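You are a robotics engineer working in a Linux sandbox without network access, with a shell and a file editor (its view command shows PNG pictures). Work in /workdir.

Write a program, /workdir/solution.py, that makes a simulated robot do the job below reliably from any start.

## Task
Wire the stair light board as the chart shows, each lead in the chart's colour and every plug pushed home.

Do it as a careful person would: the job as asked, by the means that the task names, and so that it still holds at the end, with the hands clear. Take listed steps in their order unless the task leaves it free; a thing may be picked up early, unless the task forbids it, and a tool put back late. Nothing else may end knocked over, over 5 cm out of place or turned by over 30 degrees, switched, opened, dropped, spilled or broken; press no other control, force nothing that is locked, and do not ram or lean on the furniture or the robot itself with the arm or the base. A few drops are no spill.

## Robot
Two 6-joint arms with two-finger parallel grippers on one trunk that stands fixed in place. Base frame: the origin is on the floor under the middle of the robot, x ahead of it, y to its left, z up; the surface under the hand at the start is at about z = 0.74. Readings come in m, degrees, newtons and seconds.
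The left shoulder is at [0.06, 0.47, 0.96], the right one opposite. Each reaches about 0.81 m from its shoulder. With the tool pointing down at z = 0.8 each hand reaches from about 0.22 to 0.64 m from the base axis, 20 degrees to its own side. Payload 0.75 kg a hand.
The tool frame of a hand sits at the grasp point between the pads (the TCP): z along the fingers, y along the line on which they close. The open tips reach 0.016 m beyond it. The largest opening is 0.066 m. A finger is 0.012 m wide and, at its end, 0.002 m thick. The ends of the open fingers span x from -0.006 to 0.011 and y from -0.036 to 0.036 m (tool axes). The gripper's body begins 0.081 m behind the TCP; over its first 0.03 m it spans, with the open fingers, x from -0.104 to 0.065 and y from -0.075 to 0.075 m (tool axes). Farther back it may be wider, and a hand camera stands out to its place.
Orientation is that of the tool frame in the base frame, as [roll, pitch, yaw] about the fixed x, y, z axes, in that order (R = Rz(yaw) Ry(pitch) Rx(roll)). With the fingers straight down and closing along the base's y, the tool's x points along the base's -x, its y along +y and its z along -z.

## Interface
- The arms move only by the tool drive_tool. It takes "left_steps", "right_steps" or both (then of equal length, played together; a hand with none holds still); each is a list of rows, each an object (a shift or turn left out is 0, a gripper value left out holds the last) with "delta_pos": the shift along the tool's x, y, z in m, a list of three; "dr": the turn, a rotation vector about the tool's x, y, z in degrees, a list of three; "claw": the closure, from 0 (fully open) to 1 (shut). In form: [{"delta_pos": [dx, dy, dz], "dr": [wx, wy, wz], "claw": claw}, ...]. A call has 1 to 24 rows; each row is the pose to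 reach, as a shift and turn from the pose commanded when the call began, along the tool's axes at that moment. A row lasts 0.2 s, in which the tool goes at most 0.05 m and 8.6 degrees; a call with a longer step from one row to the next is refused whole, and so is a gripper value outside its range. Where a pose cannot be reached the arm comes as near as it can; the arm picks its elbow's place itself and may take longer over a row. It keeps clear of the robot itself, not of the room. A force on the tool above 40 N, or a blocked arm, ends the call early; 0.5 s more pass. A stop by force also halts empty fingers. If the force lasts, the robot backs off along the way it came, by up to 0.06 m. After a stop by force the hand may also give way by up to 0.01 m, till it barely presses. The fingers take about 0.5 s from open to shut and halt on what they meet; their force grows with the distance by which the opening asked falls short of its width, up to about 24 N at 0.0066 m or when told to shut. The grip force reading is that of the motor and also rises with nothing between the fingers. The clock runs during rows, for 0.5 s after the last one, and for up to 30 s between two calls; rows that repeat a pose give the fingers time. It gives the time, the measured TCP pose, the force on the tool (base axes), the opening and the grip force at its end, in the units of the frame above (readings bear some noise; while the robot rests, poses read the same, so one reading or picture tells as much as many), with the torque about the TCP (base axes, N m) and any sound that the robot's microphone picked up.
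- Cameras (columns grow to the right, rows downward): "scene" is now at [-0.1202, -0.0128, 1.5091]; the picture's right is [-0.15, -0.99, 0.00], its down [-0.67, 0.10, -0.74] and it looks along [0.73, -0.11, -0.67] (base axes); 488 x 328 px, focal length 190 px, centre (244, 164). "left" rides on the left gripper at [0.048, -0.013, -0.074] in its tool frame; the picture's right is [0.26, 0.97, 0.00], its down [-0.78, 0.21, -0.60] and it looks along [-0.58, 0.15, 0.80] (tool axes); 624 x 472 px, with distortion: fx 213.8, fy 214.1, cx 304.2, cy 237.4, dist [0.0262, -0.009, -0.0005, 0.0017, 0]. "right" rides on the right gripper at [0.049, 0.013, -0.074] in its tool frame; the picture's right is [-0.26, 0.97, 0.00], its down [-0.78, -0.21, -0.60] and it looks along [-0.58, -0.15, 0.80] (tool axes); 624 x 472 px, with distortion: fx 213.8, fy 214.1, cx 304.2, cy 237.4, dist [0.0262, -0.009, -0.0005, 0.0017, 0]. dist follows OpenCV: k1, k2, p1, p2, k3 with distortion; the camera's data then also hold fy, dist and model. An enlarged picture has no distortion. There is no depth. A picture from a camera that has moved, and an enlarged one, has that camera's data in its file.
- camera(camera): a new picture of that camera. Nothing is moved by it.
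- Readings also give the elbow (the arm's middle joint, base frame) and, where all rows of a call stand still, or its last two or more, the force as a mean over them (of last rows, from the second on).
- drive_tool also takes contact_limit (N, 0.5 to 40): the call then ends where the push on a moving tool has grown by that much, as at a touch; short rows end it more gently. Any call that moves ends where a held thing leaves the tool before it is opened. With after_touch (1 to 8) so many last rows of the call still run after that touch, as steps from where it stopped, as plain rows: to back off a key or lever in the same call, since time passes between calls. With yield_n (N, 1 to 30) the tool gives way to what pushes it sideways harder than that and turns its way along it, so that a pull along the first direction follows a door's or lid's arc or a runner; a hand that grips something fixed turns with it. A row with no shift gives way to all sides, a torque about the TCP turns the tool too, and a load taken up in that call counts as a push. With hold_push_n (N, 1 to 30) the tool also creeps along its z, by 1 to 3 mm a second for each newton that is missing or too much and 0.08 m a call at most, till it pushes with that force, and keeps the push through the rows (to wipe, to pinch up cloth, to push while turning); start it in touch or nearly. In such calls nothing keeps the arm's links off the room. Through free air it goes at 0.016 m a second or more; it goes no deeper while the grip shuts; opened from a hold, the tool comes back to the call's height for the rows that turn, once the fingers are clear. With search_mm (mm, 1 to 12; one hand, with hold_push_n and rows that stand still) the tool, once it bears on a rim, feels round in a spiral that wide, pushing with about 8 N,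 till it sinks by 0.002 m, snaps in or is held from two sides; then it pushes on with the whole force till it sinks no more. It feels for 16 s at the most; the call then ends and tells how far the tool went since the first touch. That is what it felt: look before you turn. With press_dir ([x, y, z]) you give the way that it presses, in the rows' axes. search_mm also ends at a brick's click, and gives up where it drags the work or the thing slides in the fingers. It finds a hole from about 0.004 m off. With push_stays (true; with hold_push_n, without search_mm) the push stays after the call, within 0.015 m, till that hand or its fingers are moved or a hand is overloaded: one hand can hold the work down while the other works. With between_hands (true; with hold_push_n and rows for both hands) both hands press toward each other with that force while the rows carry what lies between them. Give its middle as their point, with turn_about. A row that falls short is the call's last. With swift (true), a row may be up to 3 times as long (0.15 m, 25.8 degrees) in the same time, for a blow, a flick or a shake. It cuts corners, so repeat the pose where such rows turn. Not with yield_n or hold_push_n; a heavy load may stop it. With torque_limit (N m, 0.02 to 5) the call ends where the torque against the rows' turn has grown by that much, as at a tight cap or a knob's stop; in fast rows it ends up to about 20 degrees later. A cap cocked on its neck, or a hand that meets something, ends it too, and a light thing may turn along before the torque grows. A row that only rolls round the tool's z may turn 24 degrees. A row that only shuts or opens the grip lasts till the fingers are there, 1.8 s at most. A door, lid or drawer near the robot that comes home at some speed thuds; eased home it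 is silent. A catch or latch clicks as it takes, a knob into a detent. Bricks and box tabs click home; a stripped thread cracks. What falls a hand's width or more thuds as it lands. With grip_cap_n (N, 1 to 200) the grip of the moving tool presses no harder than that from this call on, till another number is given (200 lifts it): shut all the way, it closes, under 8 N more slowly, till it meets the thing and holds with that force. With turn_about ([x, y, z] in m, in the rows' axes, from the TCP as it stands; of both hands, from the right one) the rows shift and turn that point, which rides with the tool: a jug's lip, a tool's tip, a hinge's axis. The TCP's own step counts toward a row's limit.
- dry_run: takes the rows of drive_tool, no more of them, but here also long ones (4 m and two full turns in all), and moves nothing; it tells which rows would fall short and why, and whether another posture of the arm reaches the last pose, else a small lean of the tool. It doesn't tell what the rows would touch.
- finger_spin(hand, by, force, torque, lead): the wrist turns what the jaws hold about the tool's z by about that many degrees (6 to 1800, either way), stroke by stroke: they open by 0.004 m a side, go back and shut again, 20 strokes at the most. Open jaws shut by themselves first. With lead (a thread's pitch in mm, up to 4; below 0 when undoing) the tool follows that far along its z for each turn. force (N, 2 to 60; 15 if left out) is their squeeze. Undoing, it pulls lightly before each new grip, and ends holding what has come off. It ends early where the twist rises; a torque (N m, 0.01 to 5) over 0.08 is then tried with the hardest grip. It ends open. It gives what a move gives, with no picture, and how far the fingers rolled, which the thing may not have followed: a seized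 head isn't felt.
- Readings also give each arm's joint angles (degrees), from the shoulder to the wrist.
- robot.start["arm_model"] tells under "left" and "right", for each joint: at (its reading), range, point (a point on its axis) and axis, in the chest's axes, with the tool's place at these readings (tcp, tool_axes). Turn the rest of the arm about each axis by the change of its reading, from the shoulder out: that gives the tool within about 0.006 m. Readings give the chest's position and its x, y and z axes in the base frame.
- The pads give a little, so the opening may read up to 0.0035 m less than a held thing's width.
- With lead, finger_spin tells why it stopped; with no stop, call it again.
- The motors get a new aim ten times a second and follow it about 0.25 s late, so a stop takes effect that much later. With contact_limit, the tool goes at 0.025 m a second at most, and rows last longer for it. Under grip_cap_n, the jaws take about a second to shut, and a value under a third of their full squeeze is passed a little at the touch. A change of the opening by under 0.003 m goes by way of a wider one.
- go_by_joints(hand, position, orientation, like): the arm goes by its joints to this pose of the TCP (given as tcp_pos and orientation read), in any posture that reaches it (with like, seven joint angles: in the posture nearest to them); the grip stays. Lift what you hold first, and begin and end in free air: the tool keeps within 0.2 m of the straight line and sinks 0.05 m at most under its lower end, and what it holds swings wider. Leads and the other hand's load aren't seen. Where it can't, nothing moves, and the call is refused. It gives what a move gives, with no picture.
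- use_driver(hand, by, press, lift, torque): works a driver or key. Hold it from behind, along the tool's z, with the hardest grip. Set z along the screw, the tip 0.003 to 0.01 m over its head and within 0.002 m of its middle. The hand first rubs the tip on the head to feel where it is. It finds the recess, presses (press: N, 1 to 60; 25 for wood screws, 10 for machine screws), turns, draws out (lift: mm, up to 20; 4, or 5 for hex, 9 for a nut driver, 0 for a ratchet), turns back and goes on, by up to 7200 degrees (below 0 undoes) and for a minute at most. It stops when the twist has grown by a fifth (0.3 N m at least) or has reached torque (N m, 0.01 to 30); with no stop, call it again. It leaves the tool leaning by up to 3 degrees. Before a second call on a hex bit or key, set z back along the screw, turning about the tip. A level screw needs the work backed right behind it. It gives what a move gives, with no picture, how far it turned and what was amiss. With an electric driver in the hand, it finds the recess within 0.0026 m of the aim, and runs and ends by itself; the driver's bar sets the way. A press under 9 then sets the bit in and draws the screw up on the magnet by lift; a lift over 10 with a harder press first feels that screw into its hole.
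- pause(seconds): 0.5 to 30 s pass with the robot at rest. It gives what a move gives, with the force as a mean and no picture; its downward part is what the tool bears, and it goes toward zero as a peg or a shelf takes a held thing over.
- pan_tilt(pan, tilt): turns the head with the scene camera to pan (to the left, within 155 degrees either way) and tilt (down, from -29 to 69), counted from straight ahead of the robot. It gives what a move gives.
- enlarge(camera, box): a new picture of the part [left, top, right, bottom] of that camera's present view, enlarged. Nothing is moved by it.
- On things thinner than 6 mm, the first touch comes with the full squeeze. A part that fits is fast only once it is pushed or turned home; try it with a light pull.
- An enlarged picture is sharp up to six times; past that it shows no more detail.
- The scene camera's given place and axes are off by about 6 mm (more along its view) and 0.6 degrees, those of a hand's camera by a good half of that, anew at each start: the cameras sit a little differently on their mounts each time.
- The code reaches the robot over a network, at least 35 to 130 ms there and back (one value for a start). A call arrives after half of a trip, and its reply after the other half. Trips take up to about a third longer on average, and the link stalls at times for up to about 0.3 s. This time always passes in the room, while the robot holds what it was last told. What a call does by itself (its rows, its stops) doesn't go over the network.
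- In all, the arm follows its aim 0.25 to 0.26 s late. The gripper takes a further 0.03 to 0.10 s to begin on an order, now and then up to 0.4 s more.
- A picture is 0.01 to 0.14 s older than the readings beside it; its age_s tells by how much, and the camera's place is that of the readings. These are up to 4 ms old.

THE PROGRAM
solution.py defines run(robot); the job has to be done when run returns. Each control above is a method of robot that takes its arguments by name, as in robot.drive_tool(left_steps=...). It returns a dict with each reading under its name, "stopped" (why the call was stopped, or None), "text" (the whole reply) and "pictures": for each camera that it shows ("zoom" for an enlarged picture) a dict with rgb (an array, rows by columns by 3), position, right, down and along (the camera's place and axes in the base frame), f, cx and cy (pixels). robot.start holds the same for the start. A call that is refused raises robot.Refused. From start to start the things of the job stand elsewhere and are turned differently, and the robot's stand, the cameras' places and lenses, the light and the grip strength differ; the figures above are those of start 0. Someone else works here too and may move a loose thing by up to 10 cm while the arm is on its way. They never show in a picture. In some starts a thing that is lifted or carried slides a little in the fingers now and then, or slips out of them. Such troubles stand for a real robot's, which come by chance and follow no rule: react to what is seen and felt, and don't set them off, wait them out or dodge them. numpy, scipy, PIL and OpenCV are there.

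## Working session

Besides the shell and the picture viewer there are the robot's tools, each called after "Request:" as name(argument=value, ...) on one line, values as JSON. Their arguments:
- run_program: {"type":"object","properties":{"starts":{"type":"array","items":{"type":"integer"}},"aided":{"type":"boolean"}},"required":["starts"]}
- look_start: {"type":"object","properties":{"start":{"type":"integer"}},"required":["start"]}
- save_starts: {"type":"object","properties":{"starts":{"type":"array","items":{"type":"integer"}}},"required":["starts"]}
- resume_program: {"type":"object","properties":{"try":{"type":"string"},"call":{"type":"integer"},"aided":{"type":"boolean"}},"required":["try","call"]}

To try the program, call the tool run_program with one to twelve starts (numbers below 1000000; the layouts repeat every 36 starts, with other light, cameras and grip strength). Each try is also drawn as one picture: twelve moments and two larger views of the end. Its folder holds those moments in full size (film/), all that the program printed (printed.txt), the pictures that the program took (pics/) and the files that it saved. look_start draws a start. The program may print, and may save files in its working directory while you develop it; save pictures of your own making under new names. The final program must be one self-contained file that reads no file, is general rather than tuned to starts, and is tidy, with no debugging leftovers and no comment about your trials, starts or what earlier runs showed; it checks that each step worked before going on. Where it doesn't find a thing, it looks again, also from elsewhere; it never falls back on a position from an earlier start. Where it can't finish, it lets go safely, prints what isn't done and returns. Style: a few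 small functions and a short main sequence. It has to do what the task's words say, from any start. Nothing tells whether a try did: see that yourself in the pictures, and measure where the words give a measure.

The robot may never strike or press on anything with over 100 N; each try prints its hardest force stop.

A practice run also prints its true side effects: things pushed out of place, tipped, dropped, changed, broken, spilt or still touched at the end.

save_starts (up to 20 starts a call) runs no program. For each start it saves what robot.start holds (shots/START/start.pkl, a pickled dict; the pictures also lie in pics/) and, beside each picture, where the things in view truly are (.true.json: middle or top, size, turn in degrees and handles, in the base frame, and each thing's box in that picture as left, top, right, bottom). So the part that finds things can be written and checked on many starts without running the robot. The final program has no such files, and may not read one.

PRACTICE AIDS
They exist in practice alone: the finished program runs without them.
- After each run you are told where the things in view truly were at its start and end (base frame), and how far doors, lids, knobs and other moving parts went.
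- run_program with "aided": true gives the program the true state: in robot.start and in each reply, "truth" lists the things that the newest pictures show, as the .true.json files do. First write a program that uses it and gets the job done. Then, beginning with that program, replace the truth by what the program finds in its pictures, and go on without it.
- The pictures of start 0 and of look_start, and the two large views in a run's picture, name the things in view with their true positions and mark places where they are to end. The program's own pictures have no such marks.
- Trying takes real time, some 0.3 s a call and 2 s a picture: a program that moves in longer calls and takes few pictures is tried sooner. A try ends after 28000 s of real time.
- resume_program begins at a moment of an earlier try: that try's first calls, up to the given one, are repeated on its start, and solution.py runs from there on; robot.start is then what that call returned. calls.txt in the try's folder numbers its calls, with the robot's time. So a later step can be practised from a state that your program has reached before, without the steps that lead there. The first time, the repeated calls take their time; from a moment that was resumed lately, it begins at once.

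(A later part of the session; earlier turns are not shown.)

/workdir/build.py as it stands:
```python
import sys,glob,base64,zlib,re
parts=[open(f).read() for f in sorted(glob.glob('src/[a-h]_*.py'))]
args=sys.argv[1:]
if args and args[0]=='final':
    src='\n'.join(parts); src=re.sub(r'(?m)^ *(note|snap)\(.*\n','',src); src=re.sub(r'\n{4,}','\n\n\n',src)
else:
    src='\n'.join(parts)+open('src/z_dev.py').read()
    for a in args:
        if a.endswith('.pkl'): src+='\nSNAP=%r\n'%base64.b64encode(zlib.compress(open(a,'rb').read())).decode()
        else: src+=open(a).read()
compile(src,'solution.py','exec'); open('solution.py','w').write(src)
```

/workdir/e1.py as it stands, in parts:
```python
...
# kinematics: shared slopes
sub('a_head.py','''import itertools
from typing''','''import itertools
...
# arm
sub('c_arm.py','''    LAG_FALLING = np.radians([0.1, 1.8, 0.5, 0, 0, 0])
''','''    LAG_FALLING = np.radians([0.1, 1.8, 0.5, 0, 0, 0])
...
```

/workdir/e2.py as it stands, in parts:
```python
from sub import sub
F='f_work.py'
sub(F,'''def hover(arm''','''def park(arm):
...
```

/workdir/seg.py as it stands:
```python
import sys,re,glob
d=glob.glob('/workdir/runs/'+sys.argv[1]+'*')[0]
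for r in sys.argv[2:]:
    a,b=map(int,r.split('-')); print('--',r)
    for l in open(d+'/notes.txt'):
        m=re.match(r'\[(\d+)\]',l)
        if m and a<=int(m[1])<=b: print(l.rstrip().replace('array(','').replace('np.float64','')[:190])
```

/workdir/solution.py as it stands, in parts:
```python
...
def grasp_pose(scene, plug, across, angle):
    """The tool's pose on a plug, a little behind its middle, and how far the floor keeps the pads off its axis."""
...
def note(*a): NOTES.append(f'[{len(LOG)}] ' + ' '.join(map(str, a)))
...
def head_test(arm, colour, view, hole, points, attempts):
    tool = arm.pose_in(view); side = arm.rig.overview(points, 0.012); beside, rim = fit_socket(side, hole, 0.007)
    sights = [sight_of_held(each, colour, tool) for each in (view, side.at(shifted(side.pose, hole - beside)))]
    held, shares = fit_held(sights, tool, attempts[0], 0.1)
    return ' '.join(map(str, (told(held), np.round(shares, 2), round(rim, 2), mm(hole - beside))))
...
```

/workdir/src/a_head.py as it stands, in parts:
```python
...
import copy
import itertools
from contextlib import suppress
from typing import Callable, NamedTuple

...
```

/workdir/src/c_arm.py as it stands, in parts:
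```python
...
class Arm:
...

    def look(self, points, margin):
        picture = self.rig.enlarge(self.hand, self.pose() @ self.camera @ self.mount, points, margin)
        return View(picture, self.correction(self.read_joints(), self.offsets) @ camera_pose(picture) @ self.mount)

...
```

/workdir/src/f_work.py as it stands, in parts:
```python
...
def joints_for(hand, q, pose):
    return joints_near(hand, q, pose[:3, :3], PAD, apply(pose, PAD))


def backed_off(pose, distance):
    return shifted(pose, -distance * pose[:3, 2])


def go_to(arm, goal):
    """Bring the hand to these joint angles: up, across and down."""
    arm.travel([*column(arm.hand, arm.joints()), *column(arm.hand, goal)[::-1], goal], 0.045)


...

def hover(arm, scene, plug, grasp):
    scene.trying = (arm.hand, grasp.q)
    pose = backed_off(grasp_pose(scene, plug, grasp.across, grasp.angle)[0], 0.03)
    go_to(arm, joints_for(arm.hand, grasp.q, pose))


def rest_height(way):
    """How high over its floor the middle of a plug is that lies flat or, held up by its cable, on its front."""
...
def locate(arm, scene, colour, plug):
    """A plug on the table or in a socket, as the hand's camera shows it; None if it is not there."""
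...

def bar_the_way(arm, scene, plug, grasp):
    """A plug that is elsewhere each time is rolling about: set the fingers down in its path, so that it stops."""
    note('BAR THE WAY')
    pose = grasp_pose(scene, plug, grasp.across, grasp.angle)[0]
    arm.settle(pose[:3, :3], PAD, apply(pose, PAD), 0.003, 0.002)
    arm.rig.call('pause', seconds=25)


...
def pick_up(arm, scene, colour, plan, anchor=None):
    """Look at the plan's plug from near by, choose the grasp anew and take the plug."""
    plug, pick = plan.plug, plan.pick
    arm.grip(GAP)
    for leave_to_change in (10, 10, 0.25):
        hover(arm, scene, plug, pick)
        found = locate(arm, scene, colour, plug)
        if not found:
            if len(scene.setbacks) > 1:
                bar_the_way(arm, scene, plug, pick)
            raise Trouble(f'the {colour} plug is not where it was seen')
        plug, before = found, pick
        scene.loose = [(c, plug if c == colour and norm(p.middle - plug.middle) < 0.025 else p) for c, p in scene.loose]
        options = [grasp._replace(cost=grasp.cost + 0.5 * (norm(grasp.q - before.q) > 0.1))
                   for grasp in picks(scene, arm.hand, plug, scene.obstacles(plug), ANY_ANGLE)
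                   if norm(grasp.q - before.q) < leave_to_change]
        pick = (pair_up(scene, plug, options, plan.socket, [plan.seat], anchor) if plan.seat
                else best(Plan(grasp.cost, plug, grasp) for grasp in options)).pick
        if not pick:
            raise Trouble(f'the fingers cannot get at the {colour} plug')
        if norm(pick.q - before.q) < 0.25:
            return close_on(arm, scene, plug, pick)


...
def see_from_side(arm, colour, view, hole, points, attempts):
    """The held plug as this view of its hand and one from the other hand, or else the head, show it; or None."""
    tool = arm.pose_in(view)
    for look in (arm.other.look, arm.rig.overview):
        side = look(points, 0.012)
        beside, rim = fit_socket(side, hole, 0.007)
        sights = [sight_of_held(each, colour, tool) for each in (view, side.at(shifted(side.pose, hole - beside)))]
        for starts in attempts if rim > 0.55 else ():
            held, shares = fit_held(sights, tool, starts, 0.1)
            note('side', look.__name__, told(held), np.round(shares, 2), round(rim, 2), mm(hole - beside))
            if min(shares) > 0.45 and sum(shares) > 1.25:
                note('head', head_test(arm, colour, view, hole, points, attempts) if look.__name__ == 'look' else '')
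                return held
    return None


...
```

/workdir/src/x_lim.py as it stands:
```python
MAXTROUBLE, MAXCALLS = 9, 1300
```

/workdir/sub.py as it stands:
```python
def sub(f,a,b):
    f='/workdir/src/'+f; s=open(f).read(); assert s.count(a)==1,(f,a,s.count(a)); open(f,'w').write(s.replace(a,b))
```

View /workdir/v/a.png

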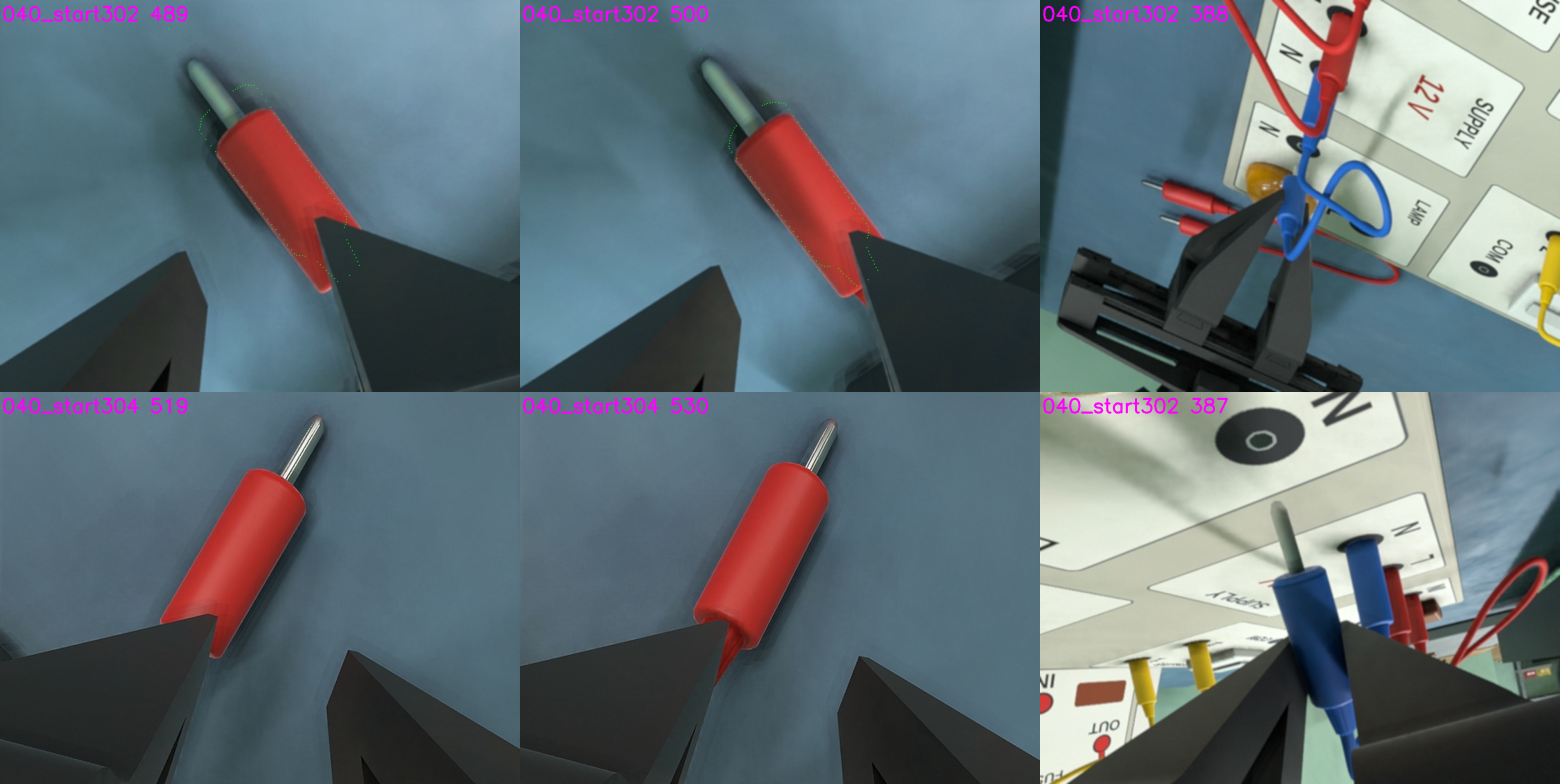

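```bash
cd /workdir && cat > ed9.py <<'E'
from sub import sub
sub('a_head.py','import itertools\n','import itertools\nimport time\n')
sub('c_arm.py','''    def look(self, points, margin):
''','''    def look(self, points, margin):
        time.sleep(0.3)  # A picture is a little older than the readings beside it, so the arm has to be at rest.
''')
sub('f_work.py','''def hover(arm, scene, plug, grasp):
    scene.trying = (arm.hand, grasp.q)
    pose = backed_off(grasp_pose(scene, plug, grasp.across, grasp.angle)[0], 0.03)
    go_to(arm, joints_for(arm.hand, grasp.q, pose))


''','')
sub('f_work.py','''def bar_the_way(''','''def hover(arm, scene, colour, plug, grasp):
    """Hover over a plug and locate it; a finger may hide it, so a second look is from farther back."""
    scene.trying = (arm.hand, grasp.q)
    pose = grasp_pose(scene, plug, grasp.across, grasp.angle)[0]
    for distance in (0.03, 0.055):
        go_to(arm, joints_for(arm.hand, grasp.q, backed_off(pose, distance)))
        found = locate(arm, scene, colour, plug)
        if found:
            return found
    return None


def bar_the_way(''')
sub('f_work.py','''        hover(arm, scene, plug, pick)
        found = locate(arm, scene, colour, plug)
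''','''        found = hover(arm, scene, colour, plug, pick)
''')
sub('f_work.py','''                note('head', head_test(arm, colour, view, hole, points, attempts) if look.__name__ == 'look' else '')
''','''                note('sure')
''')
E
python3 ed9.py && python3 build.py src/x_lim.py && grep -n "hover(" solution.py
```

```text
1335:def hover(arm, scene, colour, plug, grasp):
1381:        found = hover(arm, scene, colour, plug, pick)
```

Request:
run_program(starts=[301,312,313,314,315,316,317,318,319,320,321,322], aided=true)

```text
start 301: the program ran to its end; ended at 718 s after 561 calls; force stops 0; side effects: none; picture: runs/041_start301/film.png
truly, at the start (base frame, m): red lead middle [0.506, 0.23, 0.746]; red plug middle [0.428, 0.265, 0.746], turned -94.0 degrees; red plug middle [0.425, 0.223, 0.746], turned -94.0 degrees; red lead middle [0.51, -0.324, 0.743]; yellow lead middle [0.593, 0.3, 0.743]; yellow plug middle [0.51, 0.299, 0.746], turned -75.0 degrees; yellow plug middle [0.521, 0.259, 0.746], turned -75.0 degrees; yellow lead middle [0.645, -0.273, 0.743]; yellow plug middle [0.567, -0.244, 0.746], turned -96.0 degrees; yellow plug middle [0.563, -0.286, 0.746], turned -96.0 degrees; red lead middle [0.507, 0.411, 0.743]; red plug middle [0.425, 0.428, 0.746], turned -87.0 degrees; red plug middle [0.427, 0.386, 0.746], turned -87.0 degrees; blue lead middle [0.614, -0.404, 0.743]; wiring board middle [0.482, -0.019, 0.767], turned -83.0 degrees
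truly, at the end (base frame, m): red lead middle [0.464, 0.111, 0.866]; red plug middle [0.42, 0.125, 0.788], turned -129.0 degrees; red plug middle [0.489, 0.112, 0.789], turned -40.0 degrees; red lead middle [0.487, -0.131, 0.855]; red plug middle [0.454, -0.173, 0.789], turned -69.0 degrees; red plug middle [0.519, -0.146, 0.788], turned 12.0 degrees; yellow lead middle [0.607, -0.005, 0.837]; yellow plug middle [0.567, 0.049, 0.789], turned -154.0 degrees; yellow plug middle [0.58, -0.066, 0.789], turned -30.0 degrees; yellow lead middle [0.552, -0.01, 0.853]; yellow plug middle [0.519, 0.044, 0.789], turned -159.0 degrees; yellow plug middle [0.532, -0.072, 0.789], turned -45.0 degrees; red lead middle [0.415, 0.008, 0.828]; red plug middle [0.392, -0.007, 0.789], turned -141.0 degrees; red plug middle [0.384, 0.065, 0.789], turned -98.0 degrees; blue lead middle [0.396, -0.08, 0.865]
All the leads are plugged home.
0 troubles 561 calls 1445 s

start 312: the program ran to its end; ended at 800 s after 623 calls; force stops 0; side effects: none; picture: runs/041_start312/film.png
truly, at the start (base frame, m): red lead middle [0.625, 0.165, 0.743]; red plug middle [0.558, 0.189, 0.746], turned -98.0 degrees; red plug middle [0.552, 0.148, 0.746], turned -98.0 degrees; yellow lead middle [0.464, 0.216, 0.743]; yellow plug middle [0.385, 0.243, 0.746], turned -94.0 degrees; yellow plug middle [0.382, 0.202, 0.746], turned -94.0 degrees; yellow lead middle [0.5, -0.319, 0.743]; yellow plug middle [0.417, -0.309, 0.746], turned -82.0 degrees; yellow plug middle [0.423, -0.351, 0.746], turned -82.0 degrees; red lead middle [0.596, 0.392, 0.743]; red plug middle [0.512, 0.4, 0.746], turned -81.0 degrees; red plug middle [0.519, 0.358, 0.746], turned -81.0 degrees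; wiring board middle [0.487, -0.08, 0.767], turned -90.0 degrees
truly, at the end (base frame, m): red lead middle [0.487, 0.049, 0.854]; red plug middle [0.51, 0.049, 0.789], turned -135.0 degrees; red plug middle [0.443, 0.07, 0.789], turned -131.0 degrees; red lead middle [0.487, -0.234, 0.864]; red plug middle [0.509, -0.211, 0.789], turned -172.0 degrees; red plug middle [0.441, -0.23, 0.789], turned -82.0 degrees; yellow lead middle [0.61, -0.082, 0.847]; yellow plug middle [0.579, -0.023, 0.789], turned -142.0 degrees; yellow plug middle [0.579, -0.139, 0.789], turned -32.0 degrees; yellow lead middle [0.562, -0.077, 0.847]; yellow plug middle [0.531, -0.023, 0.789], turned -104.0 degrees; yellow plug middle [0.531, -0.139, 0.789], turned -51.0 degrees; red lead middle [0.437, -0.021, 0.842]; red plug middle [0.399, 0.015, 0.789], turned -134.0 degrees; red plug middle [0.399, -0.058, 0.789], turned 0.0 degrees; blue lead middle [0.423, -0.136, 0.853]
red lead: the fingers did not get round the plug
blue lead: the fingers did not get round the plug
All the leads are plugged home.
2 troubles 623 calls 1481 s

start 313: the program ran to its end; ended at 736 s after 574 calls; force stops 0; side effects: none; picture: runs/041_start313/film.png
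truly, at the start (base frame, m): red lead middle [0.446, 0.191, 0.744]; red plug middle [0.364, 0.197, 0.746], turned -81.0 degrees; red plug middle [0.368, 0.155, 0.746], turned -78.0 degrees; red lead middle [0.416, -0.395, 0.743]; red plug middle [0.335, -0.375, 0.746], turned -90.0 degrees; red plug middle [0.335, -0.417, 0.746], turned -90.0 degrees; yellow lead middle [0.434, 0.241, 0.743]; yellow plug middle [0.357, 0.275, 0.746], turned -99.0 degrees; yellow plug middle [0.351, 0.233, 0.746], turned -98.0 degrees; yellow lead middle [0.579, -0.301, 0.743]; yellow plug middle [0.494, -0.301, 0.746], turned -68.0 degrees; yellow plug middle [0.509, -0.34, 0.746], turned -68.0 degrees; red lead middle [0.564, 0.307, 0.743]; red plug middle [0.5, 0.361, 0.746], turned -116.0 degrees; red plug middle [0.482, 0.323, 0.746], turned -116.0 degrees; blue lead middle [0.49, -0.499, 0.743]
truly, at the end (base frame, m): red lead middle [0.375, -0.016, 0.846]; red plug middle [0.338, 0.021, 0.789], turned -156.0 degrees; red plug middle [0.341, -0.052, 0.789], turned -9.0 degrees; red lead middle [0.44, -0.223, 0.862]; red plug middle [0.459, -0.199, 0.789], turned -151.0 degrees; red plug middle [0.393, -0.222, 0.789], turned -59.0 degrees; yellow lead middle [0.556, -0.063, 0.839]; yellow plug middle [0.519, -0.007, 0.789], turned -141.0 degrees; yellow plug middle [0.525, -0.123, 0.789], turned -3.0 degrees; yellow lead middle [0.483, -0.061, 0.861]; yellow plug middle [0.477, -0.126, 0.789], turned -37.0 degrees; yellow plug middle [0.471, -0.01, 0.789], turned 44.0 degrees; red lead middle [0.415, 0.044, 0.859]; red plug middle [0.446, 0.061, 0.788], turned 168.0 degrees; red plug middle [0.378, 0.077, 0.789], turned -118.0 degrees; blue lead middle [0.378, -0.115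, 0.842]
All the leads are plugged home.
0 troubles 574 calls 1418 s

start 314: the program ran to its end; ended at 980 s after 791 calls; force stops 1, the hardest at 40 N; side effects: none; picture: runs/041_start314/film.png
truly, at the start (base frame, m): red lead middle [0.494, 0.196, 0.743]; red plug middle [0.424, 0.241, 0.746], turned -108.0 degrees; red plug middle [0.411, 0.201, 0.746], turned -108.0 degrees; red lead middle [0.427, -0.286, 0.748]; red plug middle [0.343, -0.271, 0.746], turned -65.0 degrees; red plug middle [0.361, -0.309, 0.746], turned -65.0 degrees; yellow lead middle [0.419, 0.325, 0.743]; yellow plug middle [0.336, 0.328, 0.746], turned -77.0 degrees; yellow plug middle [0.345, 0.287, 0.746], turned -77.0 degrees; yellow lead middle [0.517, -0.32, 0.743]; yellow plug middle [0.451, -0.269, 0.746], turned -113.0 degrees; yellow plug middle [0.435, -0.308, 0.746], turned -113.0 degrees; red lead middle [0.567, 0.437, 0.743]; red plug middle [0.484, 0.447, 0.746], turned -82.0 degrees; red plug middle [0.49, 0.406, 0.746], turned -82.0 degrees; blue lead middle [0.462, -0.377, 0.743]
truly, at the end (base frame, m): red lead middle [0.48, 0.133, 0.863]; red plug middle [0.43, 0.137, 0.789], turned -107.0 degrees; red plug middle [0.497, 0.117, 0.789], turned -30.0 degrees; red lead middle [0.47, -0.166, 0.806]; red plug middle [0.498, -0.143, 0.789], turned -44.0 degrees; red plug middle [0.431, -0.163, 0.789], turned -56.0 degrees; yellow lead middle [0.552, -0.014, 0.843]; yellow plug middle [0.519, 0.045, 0.789], turned -137.0 degrees; yellow plug middle [0.52, -0.071, 0.789], turned -27.0 degrees; yellow lead middle [0.594, -0.011, 0.84]; yellow plug middle [0.567, -0.071, 0.789], turned -31.0 degrees; yellow plug middle [0.567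, 0.045, 0.789], turned 21.0 degrees; red lead middle [0.423, 0.045, 0.847]; red plug middle [0.387, 0.082, 0.789], turned -128.0 degrees; red plug middle [0.387, 0.009, 0.789], turned -12.0 degrees; blue lead middle [0.423, -0.056, 0.838]
yellow lead: the plug in upstairs 1 did not go home
yellow lead: the plug in upstairs 1 did not go home
yellow lead: the plug in upstairs 1 did not go home
yellow lead: the plug in upstairs 1 did not go home
All the leads are plugged home.
4 troubles 791 calls 1916 s

start 315: the program ran to its end; ended at 717 s after 568 calls; force stops 0; side effects: none; picture: runs/041_start315/film.png
truly, at the start (base frame, m): red lead middle [0.448, 0.195, 0.743]; red plug middle [0.373, 0.233, 0.746], turned -102.0 degrees; red plug middle [0.365, 0.192, 0.746], turned -102.0 degrees; red lead middle [0.495, -0.387, 0.743]; red plug middle [0.442, -0.322, 0.746], turned -127.0 degrees; red plug middle [0.417, -0.356, 0.746], turned -127.0 degrees; yellow lead middle [0.43, 0.333, 0.743]; yellow plug middle [0.347, 0.321, 0.746], turned -67.0 degrees; yellow plug middle [0.364, 0.282, 0.746], turned -67.0 degrees; yellow lead middle [0.328, -0.313, 0.743]; yellow plug middle [0.265, -0.257, 0.746], turned -117.0 degrees; yellow plug middle [0.246, -0.295, 0.746], turned -117.0 degrees; red lead middle [0.506, 0.365, 0.743]; red plug middle [0.44, 0.417, 0.746], turned -114.0 degrees; red plug middle [0.424, 0.379, 0.746], turned -113.0 degrees; blue lead middle [0.45, -0.401, 0.744]
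truly, at the end (base frame, m): red lead middle [0.327, 0.084, 0.853]; red plug middle [0.293, 0.119, 0.789], turned 150.0 degrees; red plug middle [0.359, 0.099, 0.789], turned -128.0 degrees; red lead middle [0.341, -0.145, 0.839]; red plug middle [0.36, -0.161, 0.789], turned 163.0 degrees; red plug middle [0.293, -0.181, 0.788], turned 104.0 degrees; yellow lead middle [0.463, -0.031, 0.842]; yellow plug middle [0.43, 0.027, 0.789], turned -149.0 degrees; yellow plug middle [0.43, -0.089, 0.789], turned -15.0 degrees; yellow lead middle [0.391, -0.027, 0.859]; yellow plug middle [0.382, -0.089, 0.789], turned -16.0 degrees; yellow plug middle [0.382, 0.027, 0.789], turned -34.0 degrees; red lead middle [0.283, 0.008, 0.823]; red plug middle [0.25, 0.064, 0.789], turned 152.0 degrees; red plug middle [0.25, -0.009, 0.789], turned -168.0 degrees; blue lead middle [0.278, -0.066, 0.84]
All the leads are plugged home.
0 troubles 568 calls 1422 s

start 316: the program ran to its end; ended at 854 s after 652 calls; force stops 0; side effects: none; picture: runs/041_start316/film.png
truly, at the start (base frame, m): red lead middle [0.592, 0.292, 0.743]; red plug middle [0.508, 0.301, 0.746], turned -82.0 degrees; red plug middle [0.515, 0.26, 0.746], turned -82.0 degrees; red lead middle [0.472, -0.292, 0.743]; red plug middle [0.393, -0.263, 0.746], turned -96.0 degrees; red plug middle [0.389, -0.305, 0.746], turned -96.0 degrees; yellow lead middle [0.493, 0.293, 0.743]; yellow plug middle [0.412, 0.316, 0.746], turned -91.0 degrees; yellow plug middle [0.412, 0.274, 0.746], turned -91.0 degrees; yellow lead middle [0.558, -0.233, 0.743]; yellow plug middle [0.48, -0.203, 0.746], turned -96.0 degrees; yellow plug middle [0.476, -0.245, 0.746], turned -96.0 degrees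; red lead middle [0.446, 0.386, 0.743]; red plug middle [0.363, 0.397, 0.746], turned -83.0 degrees; red plug middle [0.368, 0.356, 0.746], turned -83.0 degrees; wiring board middle [0.48, 0.036, 0.767], turned -87.0 degrees
truly, at the end (base frame, m): red lead middle [0.456, 0.168, 0.858]; red plug middle [0.496, 0.167, 0.788], turned -115.0 degrees; red plug middle [0.428, 0.184, 0.788], turned 23.0 degrees; red lead middle [0.487, -0.112, 0.865]; red plug middle [0.508, -0.093, 0.789], turned -162.0 degrees; red plug middle [0.442, -0.116, 0.789], turned -71.0 degrees; yellow lead middle [0.557, 0.039, 0.842]; yellow plug middle [0.521, 0.096, 0.789], turned -136.0 degrees; yellow plug middle [0.527, -0.02, 0.789], turned -11.0 degrees; yellow lead middle [0.607, 0.041, 0.838]; yellow plug middle [0.569, 0.098, 0.789], turned -147.0 degrees; yellow plug middle [0.575, -0.018, 0.789], turned -41.0 degrees; red lead middle [0.389, 0.098, 0.863]; red plug middle [0.391, 0.054, 0.789], turned -116.0 degrees; red plug middle [0.388, 0.127, 0.789], turned 4.0 degrees; blue lead middle [0.434, -0.026, 0.828]
blue lead: the blue plug is not where it was seen
blue lead: the blue plug is not where it was seen
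blue lead: the blue plug is not where it was seen
All the leads are plugged home.
3 troubles 652 calls 1685 s

start 317: the program ran to its end; ended at 749 s after 604 calls; force stops 0; side effects: none; picture: runs/041_start317/film.png
truly, at the start (base frame, m): red lead middle [0.475, 0.232, 0.743]; red plug middle [0.409, 0.283, 0.746], turned -113.0 degrees; red plug middle [0.392, 0.245, 0.746], turned -113.0 degrees; red lead middle [0.543, -0.273, 0.743]; red plug middle [0.458, -0.268, 0.746], turned -74.0 degrees; red plug middle [0.47, -0.308, 0.746], turned -74.0 degrees; yellow lead middle [0.719, 0.365, 0.743]; yellow plug middle [0.638, 0.383, 0.746], turned -88.0 degrees; yellow plug middle [0.639, 0.341, 0.746], turned -88.0 degrees; yellow lead middle [0.622, -0.239, 0.743]; yellow plug middle [0.549, -0.198, 0.746], turned -105.0 degrees; yellow plug middle [0.538, -0.238, 0.746], turned -105.0 degrees; red plug middle [0.521, 0.453, 0.746], turned -78.0 degrees; blue lead middle [0.612, -0.397, 0.743]; blue plug middle [0.541, -0.353, 0.746], turned -108.0 degrees; wiring board middle [0.539, 0.024, 0.767], turned -94.0 degrees
truly, at the end (base frame, m): red lead middle [0.481, 0.076, 0.857]; red plug middle [0.458, 0.125, 0.789], turned -139.0 degrees; red plug middle [0.453, 0.052, 0.789], turned -1.0 degrees; red lead middle [0.52, -0.127, 0.859]; red plug middle [0.552, -0.108, 0.789], turned -159.0 degrees; red plug middle [0.483, -0.122, 0.789], turned -75.0 degrees; yellow lead middle [0.615, 0.017, 0.846]; yellow plug middle [0.587, 0.079, 0.789], turned -146.0 degrees; yellow plug middle [0.579, -0.037, 0.789], turned -11.0 degrees; yellow lead middle [0.665, 0.015, 0.842]; yellow plug middle [0.635, 0.075, 0.789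], turned -162.0 degrees; yellow plug middle [0.627, -0.04, 0.789], turned -47.0 degrees; red lead middle [0.54, 0.174, 0.855]; red plug middle [0.505, 0.177, 0.789], turned -118.0 degrees; red plug middle [0.57, 0.152, 0.789], turned -19.0 degrees; blue lead middle [0.469, -0.031, 0.853]
All the leads are plugged home.
0 troubles 604 calls 1445 s

start 318: the program ran to its end; ended at 1174 s after 884 calls; force stops 0; side effects: none; picture: runs/041_start318/film.png
truly, at the start (base frame, m): red lead middle [0.576, 0.153, 0.743]; red plug middle [0.522, 0.191, 0.746], turned -120.0 degrees; red plug middle [0.5, 0.155, 0.746], turned -121.0 degrees; red lead middle [0.375, -0.35, 0.748]; red plug middle [0.291, -0.347, 0.746], turned -74.0 degrees; red plug middle [0.303, -0.388, 0.746], turned -74.0 degrees; yellow lead middle [0.47, 0.228, 0.743]; yellow plug middle [0.387, 0.222, 0.746], turned -71.0 degrees; yellow plug middle [0.401, 0.182, 0.746], turned -71.0 degrees; yellow lead middle [0.468, -0.382, 0.743]; yellow plug middle [0.4, -0.334, 0.746], turned -111.0 degrees; yellow plug middle [0.385, -0.373, 0.746], turned -111.0 degrees; red lead middle [0.563, 0.328, 0.743]; red plug middle [0.49, 0.37, 0.746], turned -106.0 degrees; blue lead middle [0.496, -0.481, 0.743]; blue plug middle [0.413, -0.492, 0.746], turned -68.0 degrees
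truly, at the end (base frame, m): red lead middle [0.451, 0.077, 0.851]; red plug middle [0.467, 0.063, 0.789], turned -113.0 degrees; red plug middle [0.4, 0.086, 0.789], turned -114.0 degrees; red lead middle [0.432, -0.22, 0.857]; red plug middle [0.39, -0.214, 0.789], turned 170.0 degrees; red plug middle [0.458, -0.196, 0.789], turned -81.0 degrees; yellow lead middle [0.568, -0.068, 0.834]; yellow plug middle [0.534, -0.011, 0.789], turned -140.0 degrees; yellow plug middle [0.53, -0.127, 0.789], turned -10.0 degrees; yellow lead middle [0.515, -0.069, 0.811]; yellow plug middle [0.486, -0.009, 0.789], turned -172.0 degrees; yellow plug middle [0.482, -0.125, 0.789], turned -37.0 degrees; red lead middle [0.382, -0.008, 0.849]; red plug middle [0.353, -0.041, 0.789], turned -123.0 degrees; red plug middle [0.356, 0.032, 0.789], turned -42.0 degrees; blue lead middle [0.379, -0.124, 0.836]
blue lead: the blue plug has slipped in the fingers
All the leads are plugged home.
1 troubles 884 calls 2467 s

start 319: the program ran to its end; ended at 876 s after 677 calls; force stops 0; side effects: none; picture: runs/041_start319/film.png
truly, at the start (base frame, m): red lead middle [0.491, 0.234, 0.743]; red plug middle [0.413, 0.204, 0.746], turned -54.0 degrees; red plug middle [0.437, 0.17, 0.746], turned -54.0 degrees; red lead middle [0.566, -0.395, 0.743]; red plug middle [0.484, -0.379, 0.746], turned -87.0 degrees; yellow lead middle [0.711, 0.256, 0.743]; yellow plug middle [0.627, 0.26, 0.746], turned -78.0 degrees; yellow plug middle [0.636, 0.219, 0.746], turned -78.0 degrees; yellow lead middle [0.526, -0.301, 0.743]; yellow plug middle [0.442, -0.301, 0.746], turned -75.0 degrees; yellow plug middle [0.453, -0.342, 0.746], turned -75.0 degrees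; red lead middle [0.578, 0.301, 0.743]; red plug middle [0.52, 0.362, 0.746], turned -122.0 degrees; red plug middle [0.498, 0.326, 0.746], turned -122.0 degrees; blue lead middle [0.5, -0.537, 0.743]; blue plug middle [0.439, -0.48, 0.746], turned -118.0 degrees
truly, at the end (base frame, m): red lead middle [0.395, -0.018, 0.86]; red plug middle [0.397, -0.065, 0.789], turned -141.0 degrees; red plug middle [0.394, 0.008, 0.789], turned -8.0 degrees; red lead middle [0.475, -0.216, 0.859]; red plug middle [0.447, -0.235, 0.789], turned 165.0 degrees; red plug middle [0.513, -0.212, 0.789], turned -84.0 degrees; yellow lead middle [0.562, -0.08, 0.843]; yellow plug middle [0.527, -0.023, 0.789], turned -144.0 degrees; yellow plug middle [0.532, -0.139, 0.789], turned -8.0 degrees; yellow lead middle [0.612, -0.075, 0.84]; yellow plug middle [0.575, -0.022, 0.788], turned -143.0 degrees; yellow plug middle [0.58, -0.137, 0.789], turned -51.0 degrees; red lead middle [0.47, 0.026, 0.853]; red plug middle [0.503, 0.047, 0.789], turned 171.0 degrees; red plug middle [0.435, 0.065, 0.788], turned -115.0 degrees; blue lead middle [0.433, -0.141, 0.851]
yellow lead: the yellow plug has slipped in the fingers
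All the leads are plugged home.
1 troubles 677 calls 1697 s

start 320: the program ran to its end; ended at 527 s after 383 calls; force stops 0; side effects: none; picture: runs/041_start320/film.png
truly, at the start (base frame, m): red lead middle [0.4, 0.318, 0.743]; red plug middle [0.321, 0.291, 0.746], turned -57.0 degrees; red plug middle [0.344, 0.256, 0.746], turned -57.0 degrees; red lead middle [0.579, -0.243, 0.743]; red plug middle [0.496, -0.257, 0.746], turned -65.0 degrees; red plug middle [0.514, -0.296, 0.746], turned -66.0 degrees; yellow lead middle [0.536, 0.403, 0.743]; yellow plug middle [0.453, 0.395, 0.746], turned -70.0 degrees; yellow plug middle [0.467, 0.356, 0.746], turned -70.0 degrees; yellow lead middle [0.374, -0.268, 0.744]; yellow plug middle [0.307, -0.219, 0.746], turned -111.0 degrees; yellow plug middle [0.29, -0.258, 0.746], turned -111.0 degrees; red lead middle [0.405, 0.41, 0.743]; red plug middle [0.324, 0.413, 0.746], turned -82.0 degrees; red plug middle [0.329, 0.371, 0.746], turned -82.0 degrees; blue lead middle [0.371, -0.296, 0.744]
truly, at the end (base frame, m): red lead middle [0.4, 0.318, 0.743]; red plug middle [0.321, 0.291, 0.746], turned -57.0 degrees; red plug middle [0.344, 0.256, 0.746], turned -57.0 degrees; red lead middle [0.579, -0.243, 0.743]; red plug middle [0.496, -0.257, 0.746], turned -65.0 degrees; red plug middle [0.514, -0.296, 0.746], turned -66.0 degrees; yellow lead middle [0.536, 0.403, 0.743]; yellow plug middle [0.453, 0.395, 0.746], turned -70.0 degrees; yellow plug middle [0.467, 0.356, 0.746], turned -70.0 degrees; yellow lead middle [0.501, 0.025, 0.843]; yellow plug middle [0.468, 0.082, 0.789], turned -155.0 degrees; yellow plug middle [0.468, -0.034, 0.789], turned -34.0 degrees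; red lead middle [0.298, 0.027, 0.8]; red plug middle [0.287, 0.045, 0.791], turned -169.0 degrees; red plug middle [0.293, 0.123, 0.782], turned 173.0 degrees; blue lead middle [0.254, -0.033, 0.837]
blue lead: the blue plug is not where it was seen
blue lead: the blue plug is not where it was seen
blue lead: the blue plug is not where it was seen
red lead: the red plug was not made out in its socket
red lead: the red plug was not made out in its socket
red lead: the red plug was not made out in its socket
red lead: the red plug was not made out in its socket
red lead: the red plug was not made out in its socket
red lead: the red plug was not made out in its socket
~~~~~~~~^^^^^^^^^^^^^^^^^^
  File "solution.py", line 1797, in lay_wire
    snap(rig, scene)
    ~~~~^^^^^^^^^^^^
  File "solution.py", line 1912, in snap
    if sum('TROUBLE' in n for n in NOTES) >= MAXTROUBLE or len(LOG) > MAXCALLS: raise SystemError('dev limit')
                                                                                ^^^^^^^^^^^^^^^^^^^^^^^^^^^^^^
SystemError: dev limit

10 troubles 383 calls 1001 s

start 321: the program ran to its end; ended at 972 s after 759 calls; force stops 0; side effects: none; picture: runs/041_start321/film.png
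truly, at the start (base frame, m): red lead middle [0.536, 0.172, 0.743]; red plug middle [0.455, 0.195, 0.746], turned -91.0 degrees; red plug middle [0.455, 0.153, 0.746], turned -91.0 degrees; red lead middle [0.553, -0.382, 0.743]; red plug middle [0.481, -0.339, 0.746], turned -107.0 degrees; red plug middle [0.469, -0.379, 0.746], turned -107.0 degrees; yellow lead middle [0.546, 0.299, 0.743]; yellow plug middle [0.463, 0.292, 0.746], turned -71.0 degrees; yellow plug middle [0.476, 0.253, 0.746], turned -71.0 degrees; yellow lead middle [0.684, -0.304, 0.743]; yellow plug middle [0.599, -0.303, 0.746], turned -67.0 degrees; yellow plug middle [0.615, -0.342, 0.746], turned -67.0 degrees; red lead middle [0.705, 0.351, 0.743]; red plug middle [0.63, 0.389, 0.746], turned -102.0 degrees; red plug middle [0.622, 0.348, 0.746], turned -102.0 degrees; blue lead middle [0.692, -0.44, 0.743]
truly, at the end (base frame, m): red lead middle [0.477, -0.024, 0.842]; red plug middle [0.441, 0.012, 0.789], turned -142.0 degrees; red plug middle [0.439, -0.061, 0.789], turned -19.0 degrees; red lead middle [0.504, -0.215, 0.857]; red plug middle [0.479, -0.234, 0.789], turned 167.0 degrees; red plug middle [0.546, -0.215, 0.789], turned -67.0 degrees; yellow lead middle [0.604, -0.085, 0.844]; yellow plug middle [0.572, -0.028, 0.789], turned -125.0 degrees; yellow plug middle [0.57, -0.144, 0.789], turned -14.0 degrees; yellow lead middle [0.65, -0.087, 0.846]; yellow plug middle [0.62, -0.029, 0.789], turned -75.0 degrees; yellow plug middle [0.618, -0.145, 0.789], turned -37.0 degrees; red lead middle [0.521, 0.03, 0.859]; red plug middle [0.552, 0.045, 0.789], turned -180.0 degrees; red plug middle [0.485, 0.066, 0.788], turned -116.0 degrees; blue lead middle [0.475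, -0.128, 0.833]
red lead: the red plug did not go into fuse IN
All the leads are plugged home.
1 troubles 759 calls 1889 s

start 322: the program ran to its end; ended at 872 s after 684 calls; force stops 2, the hardest at 40 N; side effects: none; picture: runs/041_start322/film.png
truly, at the start (base frame, m): red lead middle [0.485, 0.315, 0.743]; red plug middle [0.409, 0.351, 0.746], turned -101.0 degrees; red plug middle [0.401, 0.31, 0.746], turned -101.0 degrees; red lead middle [0.647, -0.243, 0.743]; red plug middle [0.565, -0.226, 0.746], turned -87.0 degrees; red plug middle [0.567, -0.268, 0.746], turned -87.0 degrees; yellow lead middle [0.682, 0.411, 0.743]; yellow plug middle [0.599, 0.413, 0.746], turned -77.0 degrees; yellow plug middle [0.608, 0.373, 0.746], turned -77.0 degrees; yellow lead middle [0.49, -0.14, 0.743]; yellow plug middle [0.407, -0.15, 0.746], turned -69.0 degrees; yellow plug middle [0.422, -0.189, 0.746], turned -69.0 degrees; red lead middle [0.574, 0.544, 0.743]; red plug middle [0.494, 0.518, 0.746], turned -57.0 degrees; red plug middle [0.516, 0.483, 0.746], turned -57.0 degrees; blue lead middle [0.57, -0.39, 0.743]
truly, at the end (base frame, m): red lead middle [0.439, 0.138, 0.843]; red plug middle [0.413, 0.11, 0.789], turned -110.0 degrees; red plug middle [0.409, 0.182, 0.789], turned -68.0 degrees; red lead middle [0.51, -0.057, 0.864]; red plug middle [0.531, -0.037, 0.788], turned -170.0 degrees; red plug middle [0.464, -0.06, 0.789], turned -51.0 degrees; yellow lead middle [0.622, 0.096, 0.852]; yellow plug middle [0.591, 0.155, 0.789], turned -126.0 degrees; yellow plug middle [0.597, 0.039, 0.789], turned -70.0 degrees; yellow lead middle [0.58, 0.096, 0.841]; yellow plug middle [0.543, 0.152, 0.789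], turned -149.0 degrees; yellow plug middle [0.549, 0.036, 0.789], turned -38.0 degrees; red lead middle [0.493, 0.234, 0.866]; red plug middle [0.449, 0.24, 0.789], turned -111.0 degrees; red plug middle [0.517, 0.223, 0.788], turned -4.0 degrees; blue lead middle [0.456, 0.032, 0.834]
All the leads are plugged home.
0 troubles 684 calls 1672 s
```

```bash
cd /workdir; rm -rf old/src_041; cp -r src old/src_041; for d in runs/041_*; do echo "== $d"; grep -h "TROUBLE\|STOPPED\|LAY AGAIN\|FETCH\|PRESS\|BAR THE\|PUT DOWN\|MOVED" $d/notes.txt | cut -c1-110; done
```

```text
== runs/041_start301
== runs/041_start312
[267] LAY AGAIN 2.2 left [0.398 0.013 0.79 ] th35 g90 (0.3) -> fuse IN b35 sw0 (1.9) L[ 18. -68.]
[275] TROUBLE the fingers did not get round the plug
[385] TROUBLE the fingers did not get round the plug
== runs/041_start313
== runs/041_start314
[101] PRESS 0.2 right [ 0.574 -0.08   0.792] th40 g90 (0.2)
[124] TROUBLE the plug in upstairs 1 did not go home
[132] PRESS 0.3 right [ 0.574 -0.08   0.792] th40 g90 (0.3)
[155] TROUBLE the plug in upstairs 1 did not go home
[163] PRESS 0.3 right [ 0.574 -0.08   0.792] th40 g90 (0.3)
[186] TROUBLE the plug in upstairs 1 did not go home
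[194] PRESS 0.5 right [ 0.574 -0.08   0.792] th50 g90 (0.5)
[218] TROUBLE the plug in upstairs 1 did not go home
[226] PRESS 0.5 right [ 0.574 -0.08   0.792] th50 g90 (0.5)
[258] LAY AGAIN 5.9 right [ 0.574 -0.08   0.792] th40 g90 (0.2) -> upstairs 1 b40 sw15 (5.7) L[ 20. -17.]
[277] STOPPED stopped in row 1 (right hand): the arm was blocked; the commanded pose is now the measured one
[278] STOPPED stopped in row 5 (right hand): the force on the tool passed its limit at 40 N (the readings are 
== runs/041_start315
== runs/041_start316
[264] TROUBLE the blue plug is not where it was seen
[277] TROUBLE the blue plug is not where it was seen
[290] BAR THE WAY
[295] TROUBLE the blue plug is not where it was seen
[303] LAY AGAIN 3.1 right [ 0.398 -0.063  0.791] th30 g90 (0.3) -> lamp N b30 sw0 (2.8) L[ -2. -26.]
== runs/041_start317
[97] FETCH 1.9 left [0.562 0.056 0.782] th120 g0 (1.9)
[107] PUT DOWN 8.3 left [0.52  0.058 0.782] th120 g0 (1.2)
== runs/041_start318
[267] LAY AGAIN 4.8 right [ 0.355 -0.084  0.79 ] th45 g90 (0.1) -> supply N b45 sw-15 (4.7) L[118. -25.]
[581] board 0.79 4.3 MOVED
[584] PRESS 0.1 right [ 0.462 -0.199  0.79 ] th45 g90 (0.1)
[667] TROUBLE the blue plug has slipped in the fingers
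[670] PUT DOWN 6.9 right [ 0.359 -0.153  0.781] th110 g8 (2.6)
[727] LAY AGAIN 9.1 right [ 0.354 -0.159  0.79 ] th45 g90 (0.4) -> lamp N b45 sw15 (8.7) L[ -7. -35.]
[770] LAY AGAIN 8.8 right [ 0.354 -0.159  0.79 ] th45 g90 (0.4) -> lamp N b45 sw15 (8.4) L[ -7. -35.]
== runs/041_start319
[129] TROUBLE the yellow plug has slipped in the fingers
[132] PUT DOWN 6.4 right [ 0.437 -0.138  0.779] th80 g0 (0.2)
[234] PRESS 0.2 right [ 0.529 -0.024  0.788] th40 g90 (0.2)
[557] PRESS 12.4 right [ 0.448 -0.235  0.788] th45 g90 (12.4)
== runs/041_start320
[137] TROUBLE the blue plug is not where it was seen
[151] TROUBLE the blue plug is not where it was seen
[164] BAR THE WAY
[169] TROUBLE the blue plug is not where it was seen
[314] PRESS 1.0 left [0.285 0.117 0.79 ] th30 g90 (1.0)
[317] TROUBLE the red plug was not made out in its socket
[325] PRESS 1.1 left [0.285 0.117 0.79 ] th35 g90 (1.1)
[328] TROUBLE the red plug was not made out in its socket
[336] PRESS 1.2 left [0.285 0.117 0.79 ] th40 g90 (1.2)
[340] TROUBLE the red plug was not made out in its socket
[348] PRESS 1.5 right [0.285 0.117 0.79 ] th30 g90 (1.5)
[352] TROUBLE the red plug was not made out in its socket
[360] PRESS 1.8 left [0.285 0.117 0.79 ] th35 g90 (1.8)
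[364] TROUBLE the red plug was not made out in its socket
[372] PRESS 1.9 left [0.285 0.117 0.79 ] th45 g90 (1.9)
[375] TROUBLE the red plug was not made out in its socket
    if sum('TROUBLE' in n for n in NOTES) >= MAXTROUBLE or len(LOG) > MAXCALLS: raise SystemError('dev limit')
== runs/041_start321
[315] TROUBLE the red plug did not go into fuse IN
[318] PUT DOWN 3.4 left [0.371 0.132 0.746] th80 g0 (0.2)
[472] LAY AGAIN 4.6 right [ 0.437 -0.106  0.791] th50 g90 (0.2) -> supply N b45 sw-15 (4.3) L[121. -29.]
== runs/041_start322
[265] LAY AGAIN 2.1 right [ 0.419 -0.004  0.79 ] th35 g90 (0.2) -> lamp N b35 sw0 (1.9) L[-17. -62.]
[286] STOPPED stopped in row 1 (right hand): the force on the tool passed its limit at 40 N (the readings are 
[321] LAY AGAIN 2.6 right [ 0.419 -0.004  0.79 ] th35 g90 (0.2) -> lamp N b35 sw0 (2.3) L[ -1. -25.]
[341] STOPPED stopped in row 1 (right hand): the force on the tool passed its limit at 40 N (the readings are 
```

```bash
cd /workdir && python3 seg.py 041_start320 130-340 | grep -v "push \|set in\|board \|sure" | cut -c1-150
```

```text
-- 130-340
[131] snap 10 loose 2 standing 2 home t 164.6
[131] PLAN 3.5 right [ 0.34  -0.363  0.746] th70 g0 (0.3) -> lamp N b35 sw15 (1.8) L[ -5. -31.]
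[135] locate [0. 0. 0.] [-0.77  0.64  0.  ] 0.0 TRUE d[-176.  -66.    0.] z0.746 tilt 90/90
[137] locate [0. 0. 0.] [-0.77  0.64  0.  ] 0.0 TRUE d[-176.  -66.    0.] z0.746 tilt 90/90
[137] TROUBLE the blue plug is not where it was seen
[145] snap 10 loose 2 standing 2 home t 184.5
[145] PLAN 3.5 right [ 0.365 -0.413  0.746] th70 g0 (0.4) -> lamp N b35 sw15 (1.8) L[ -5. -31.]
[149] locate [0. 0. 0.] [ 0.61  0.79 -0.  ] 0.0 TRUE d[-148. -115.    0.] z0.746 tilt 90/90
[151] locate [0. 0. 0.] [ 0.61  0.79 -0.  ] 0.0 TRUE d[-148. -115.    0.] z0.746 tilt 90/90
[151] TROUBLE the blue plug is not where it was seen
[159] snap 10 loose 2 standing 2 home t 208.7
[159] PLAN 4.8 right [ 0.318 -0.378  0.746] th90 g0 (0.1) -> lamp N b55 sw45 (3.3) L[ -5. -31.]
[162] locate [0. 0. 0.] [ 0.95 -0.31 -0.  ] 0.0 TRUE d[-193.  -83.    0.] z0.746 tilt 90/90
[164] locate [0. 0. 0.] [ 0.95 -0.31 -0.  ] 0.0 TRUE d[-193.  -83.    0.] z0.746 tilt 90/90
[164] BAR THE WAY
[169] TROUBLE the blue plug is not where it was seen
[177] snap 10 loose 2 standing 2 home t 258.7
[177] PLAN 3.5 right [ 0.297 -0.321  0.746] th70 g0 (0.3) -> lamp N b35 sw15 (1.8) L[ -5. -31.]
[180] locate [-1.2 -1.9 -0.6] [-0.8 -0.6 -0. ] 0.98 TRUE d[-202.  -67.   -1.] z0.746 tilt 90/90
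[182] at grasp [-0.2 -0.3  0.7]
[183] gripped 0.0108 [ 6.6  0.  13.9] th 70 piv [ 5.  -1.8]
[186] hang ([[]], 'mate side', (34.6), 'trail', (-16.0))
[190] side look [ 7.2  0.  15.3] th 70 piv [ 6.  -2.9] [0.78 0.63] 0.98 [-0.1  2.   0.8]
[190] held [ 7.  -0.1 15.6] th 70 piv [ 6.  -3.2] [0.78] TRUE d[-180.  -22.   19.] z0.789 tilt 0/33
[190] socket [ 0.5  0.3 -0. ] tip [-0.   1.4 10.3]
[191] over [-0.5  0.6  2.6] [-0.2 -1.  -0. ]
[201] vaulted -0.3
[203] side look [ 2.6  0.1 10.3] th 32 piv [-0.1  0.2] [0.79 0.76] 0.97 [0.1 1.6 0.8]
[203] held [ 2.5  0.  10.3] th 32 piv [-0.1  0.1] [0.79] TRUE d[-184.  -40.    8.] z0.789 tilt 0/3
[203] stood [-0.  -1.5 -4.8] 3.0
[207] HEARD snap
[208] pushed True 14.7
[212] standing [ 0. -0.] 0.75 0.74 gap -0.1 TRUE d[-183.  -39.   -2.] z0.789 tilt 0/0
[220] snap 9 loose 3 standing 3 home t 315.4
[220] LANDED ([-28.7,   5. ,   6. ]), (154.8), (105.0))
[220] PLAN 1.9 left [0.377 0.05  0.781] th70 g0 (0.5) -> supply N b50 sw-30 (0.9)
[223] locate [ 0.3  0.1 -0.7] [ 0.97  0.25 -0.02] 0.93 TRUE d[-88. -31.  -9.] z0.789 tilt 0/89
[226] at grasp [-1.1 -0.1  0.1]
[227] gripped 0.0106 [ 7.3  0.  14.3] th 70 piv [ 5.9 -1.9]
[232] side look [ 8.7  0.5 14.8] th 75 piv [ 7.1 -2.5] [0.79 0.7 ] 0.8 [ 0.2 -2.1  0.2]
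[232] held [ 8.7  0.5 14.8] th 75 piv [ 7.1 -2.5] [0.83] TRUE d[-184.   27.   20.] z0.789 tilt 0/25
[232] socket [ 0.9 -0.7 -0.5] tip [ 0.6  4.6 10.5]
[233] over [-0.7 -1.6  3.4] [ 0.1  1.  -0. ]
[242] vaulted 0.2
[244] side look [ 2.7  0.5 11.9] th 47 piv [ 1.1 -0.9] [0.83 0.74] 0.73 [ 0.2 -1.3 -0. ]
[244] held [ 2.8  0.5 11.6] th 47 piv [ 1.  -0.6] [0.78] TRUE d[-183.   35.    6.] z0.788 tilt 0/3
[244] stood [ 0.5 -0.1 -6.6] 3.0
[248] HEARD snap
[249] pushed True 14.1
[253] standing [-0.2 -0.4] 0.73 0.83 gap 0.1 TRUE d[-183.   32.   -1.] z0.788 tilt 0/4
[261] snap 8 loose 4 standing 4 home t 360.1
[261] PLAN 3.4 left [0.326 0.412 0.746] th70 g0 (0.3) -> supply L b50 sw-30 (2.6) L[17. 20.]
[264] locate [-1.9  0.2 -1.6] [-0.99 -0.13 -0.01] 0.95 TRUE d[-3. -2. -2.] z0.746 tilt 90/89
[268] at grasp [ 0.7 -0.1  0.2]
[269] gripped 0.0108 [ 6.3  0.  14.3] th 70 piv [ 4.9 -2.3]
[272] hang ([[[  33.,   -5., -192.])]], 'mate side', (41.7), 'trail', (72.0))
[278] side overview [ 6.1  0.4 13.7] th 74 piv [ 4.3 -2.1] [0.74 0.73] 0.93 [ 0.3 -0.7  0. ]
[278] held [ 6.2  0.3 13.4] th 73 piv [ 4.4 -1.7] [0.74] TRUE d[-3. -1. -1.] z0.812 tilt 21/24
[278] socket [ 0.7 -0.7 -0.5] tip [ 1.   3.4 12.4]
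[281] over [-0.6 -1.3  2.1] [ 0.  1. -0.]
[290] vaulted -1.4
[293] side overview [ 0.4  0.3 10.5] th 48 piv [-1.6 -1.4] [0.79 0.7 ] 0.63 [ 0.3 -0.6  0. ]
[293] held [ 0.4  0.3 10.5] th 48 piv [-1.5 -1.4] [0.79] TRUE d[-4. -1. -2.] z0.797 tilt 2/2
[293] stood [ 0.6  0.7 -5.7] 2.0
[301] HEARD snap
[302] pushed True 13.6
[306] standing [ 0.1 -0.3] 0.67 0.74 gap 2.6 TRUE d[-3. -2. -2.] z0.791 tilt 2/3
[314] snap 6 loose 6 standing 4 home t 431.9
[314] PRESS 1.0 left [0.285 0.117 0.79 ] th30 g90 (1.0)
[317] standing [ 0.1 -0.5] 0.52 0.09 gap -4.8 TRUE d[-7. -6.  1.] z0.782 tilt 90/5
[317] TROUBLE the red plug was not made out in its socket
[325] snap 6 loose 6 standing 4 home t 445.1
[325] PRESS 1.1 left [0.285 0.117 0.79 ] th35 g90 (1.1)
[328] standing [ 0.8 -0.1] 0.52 0.09 gap -10.5 TRUE d[-6. -6. -5.] z0.782 tilt 90/3
[328] TROUBLE the red plug was not made out in its socket
[336] snap 6 loose 6 standing 4 home t 457.3
[336] PRESS 1.2 left [0.285 0.117 0.79 ] th40 g90 (1.2)
[340] standing [ 0.8 -0.1] 0.52 0.09 gap 11.0 TRUE d[-8. -6. 16.] z0.782 tilt 90/1
[340] TROUBLE the red plug was not made out in its socket
```

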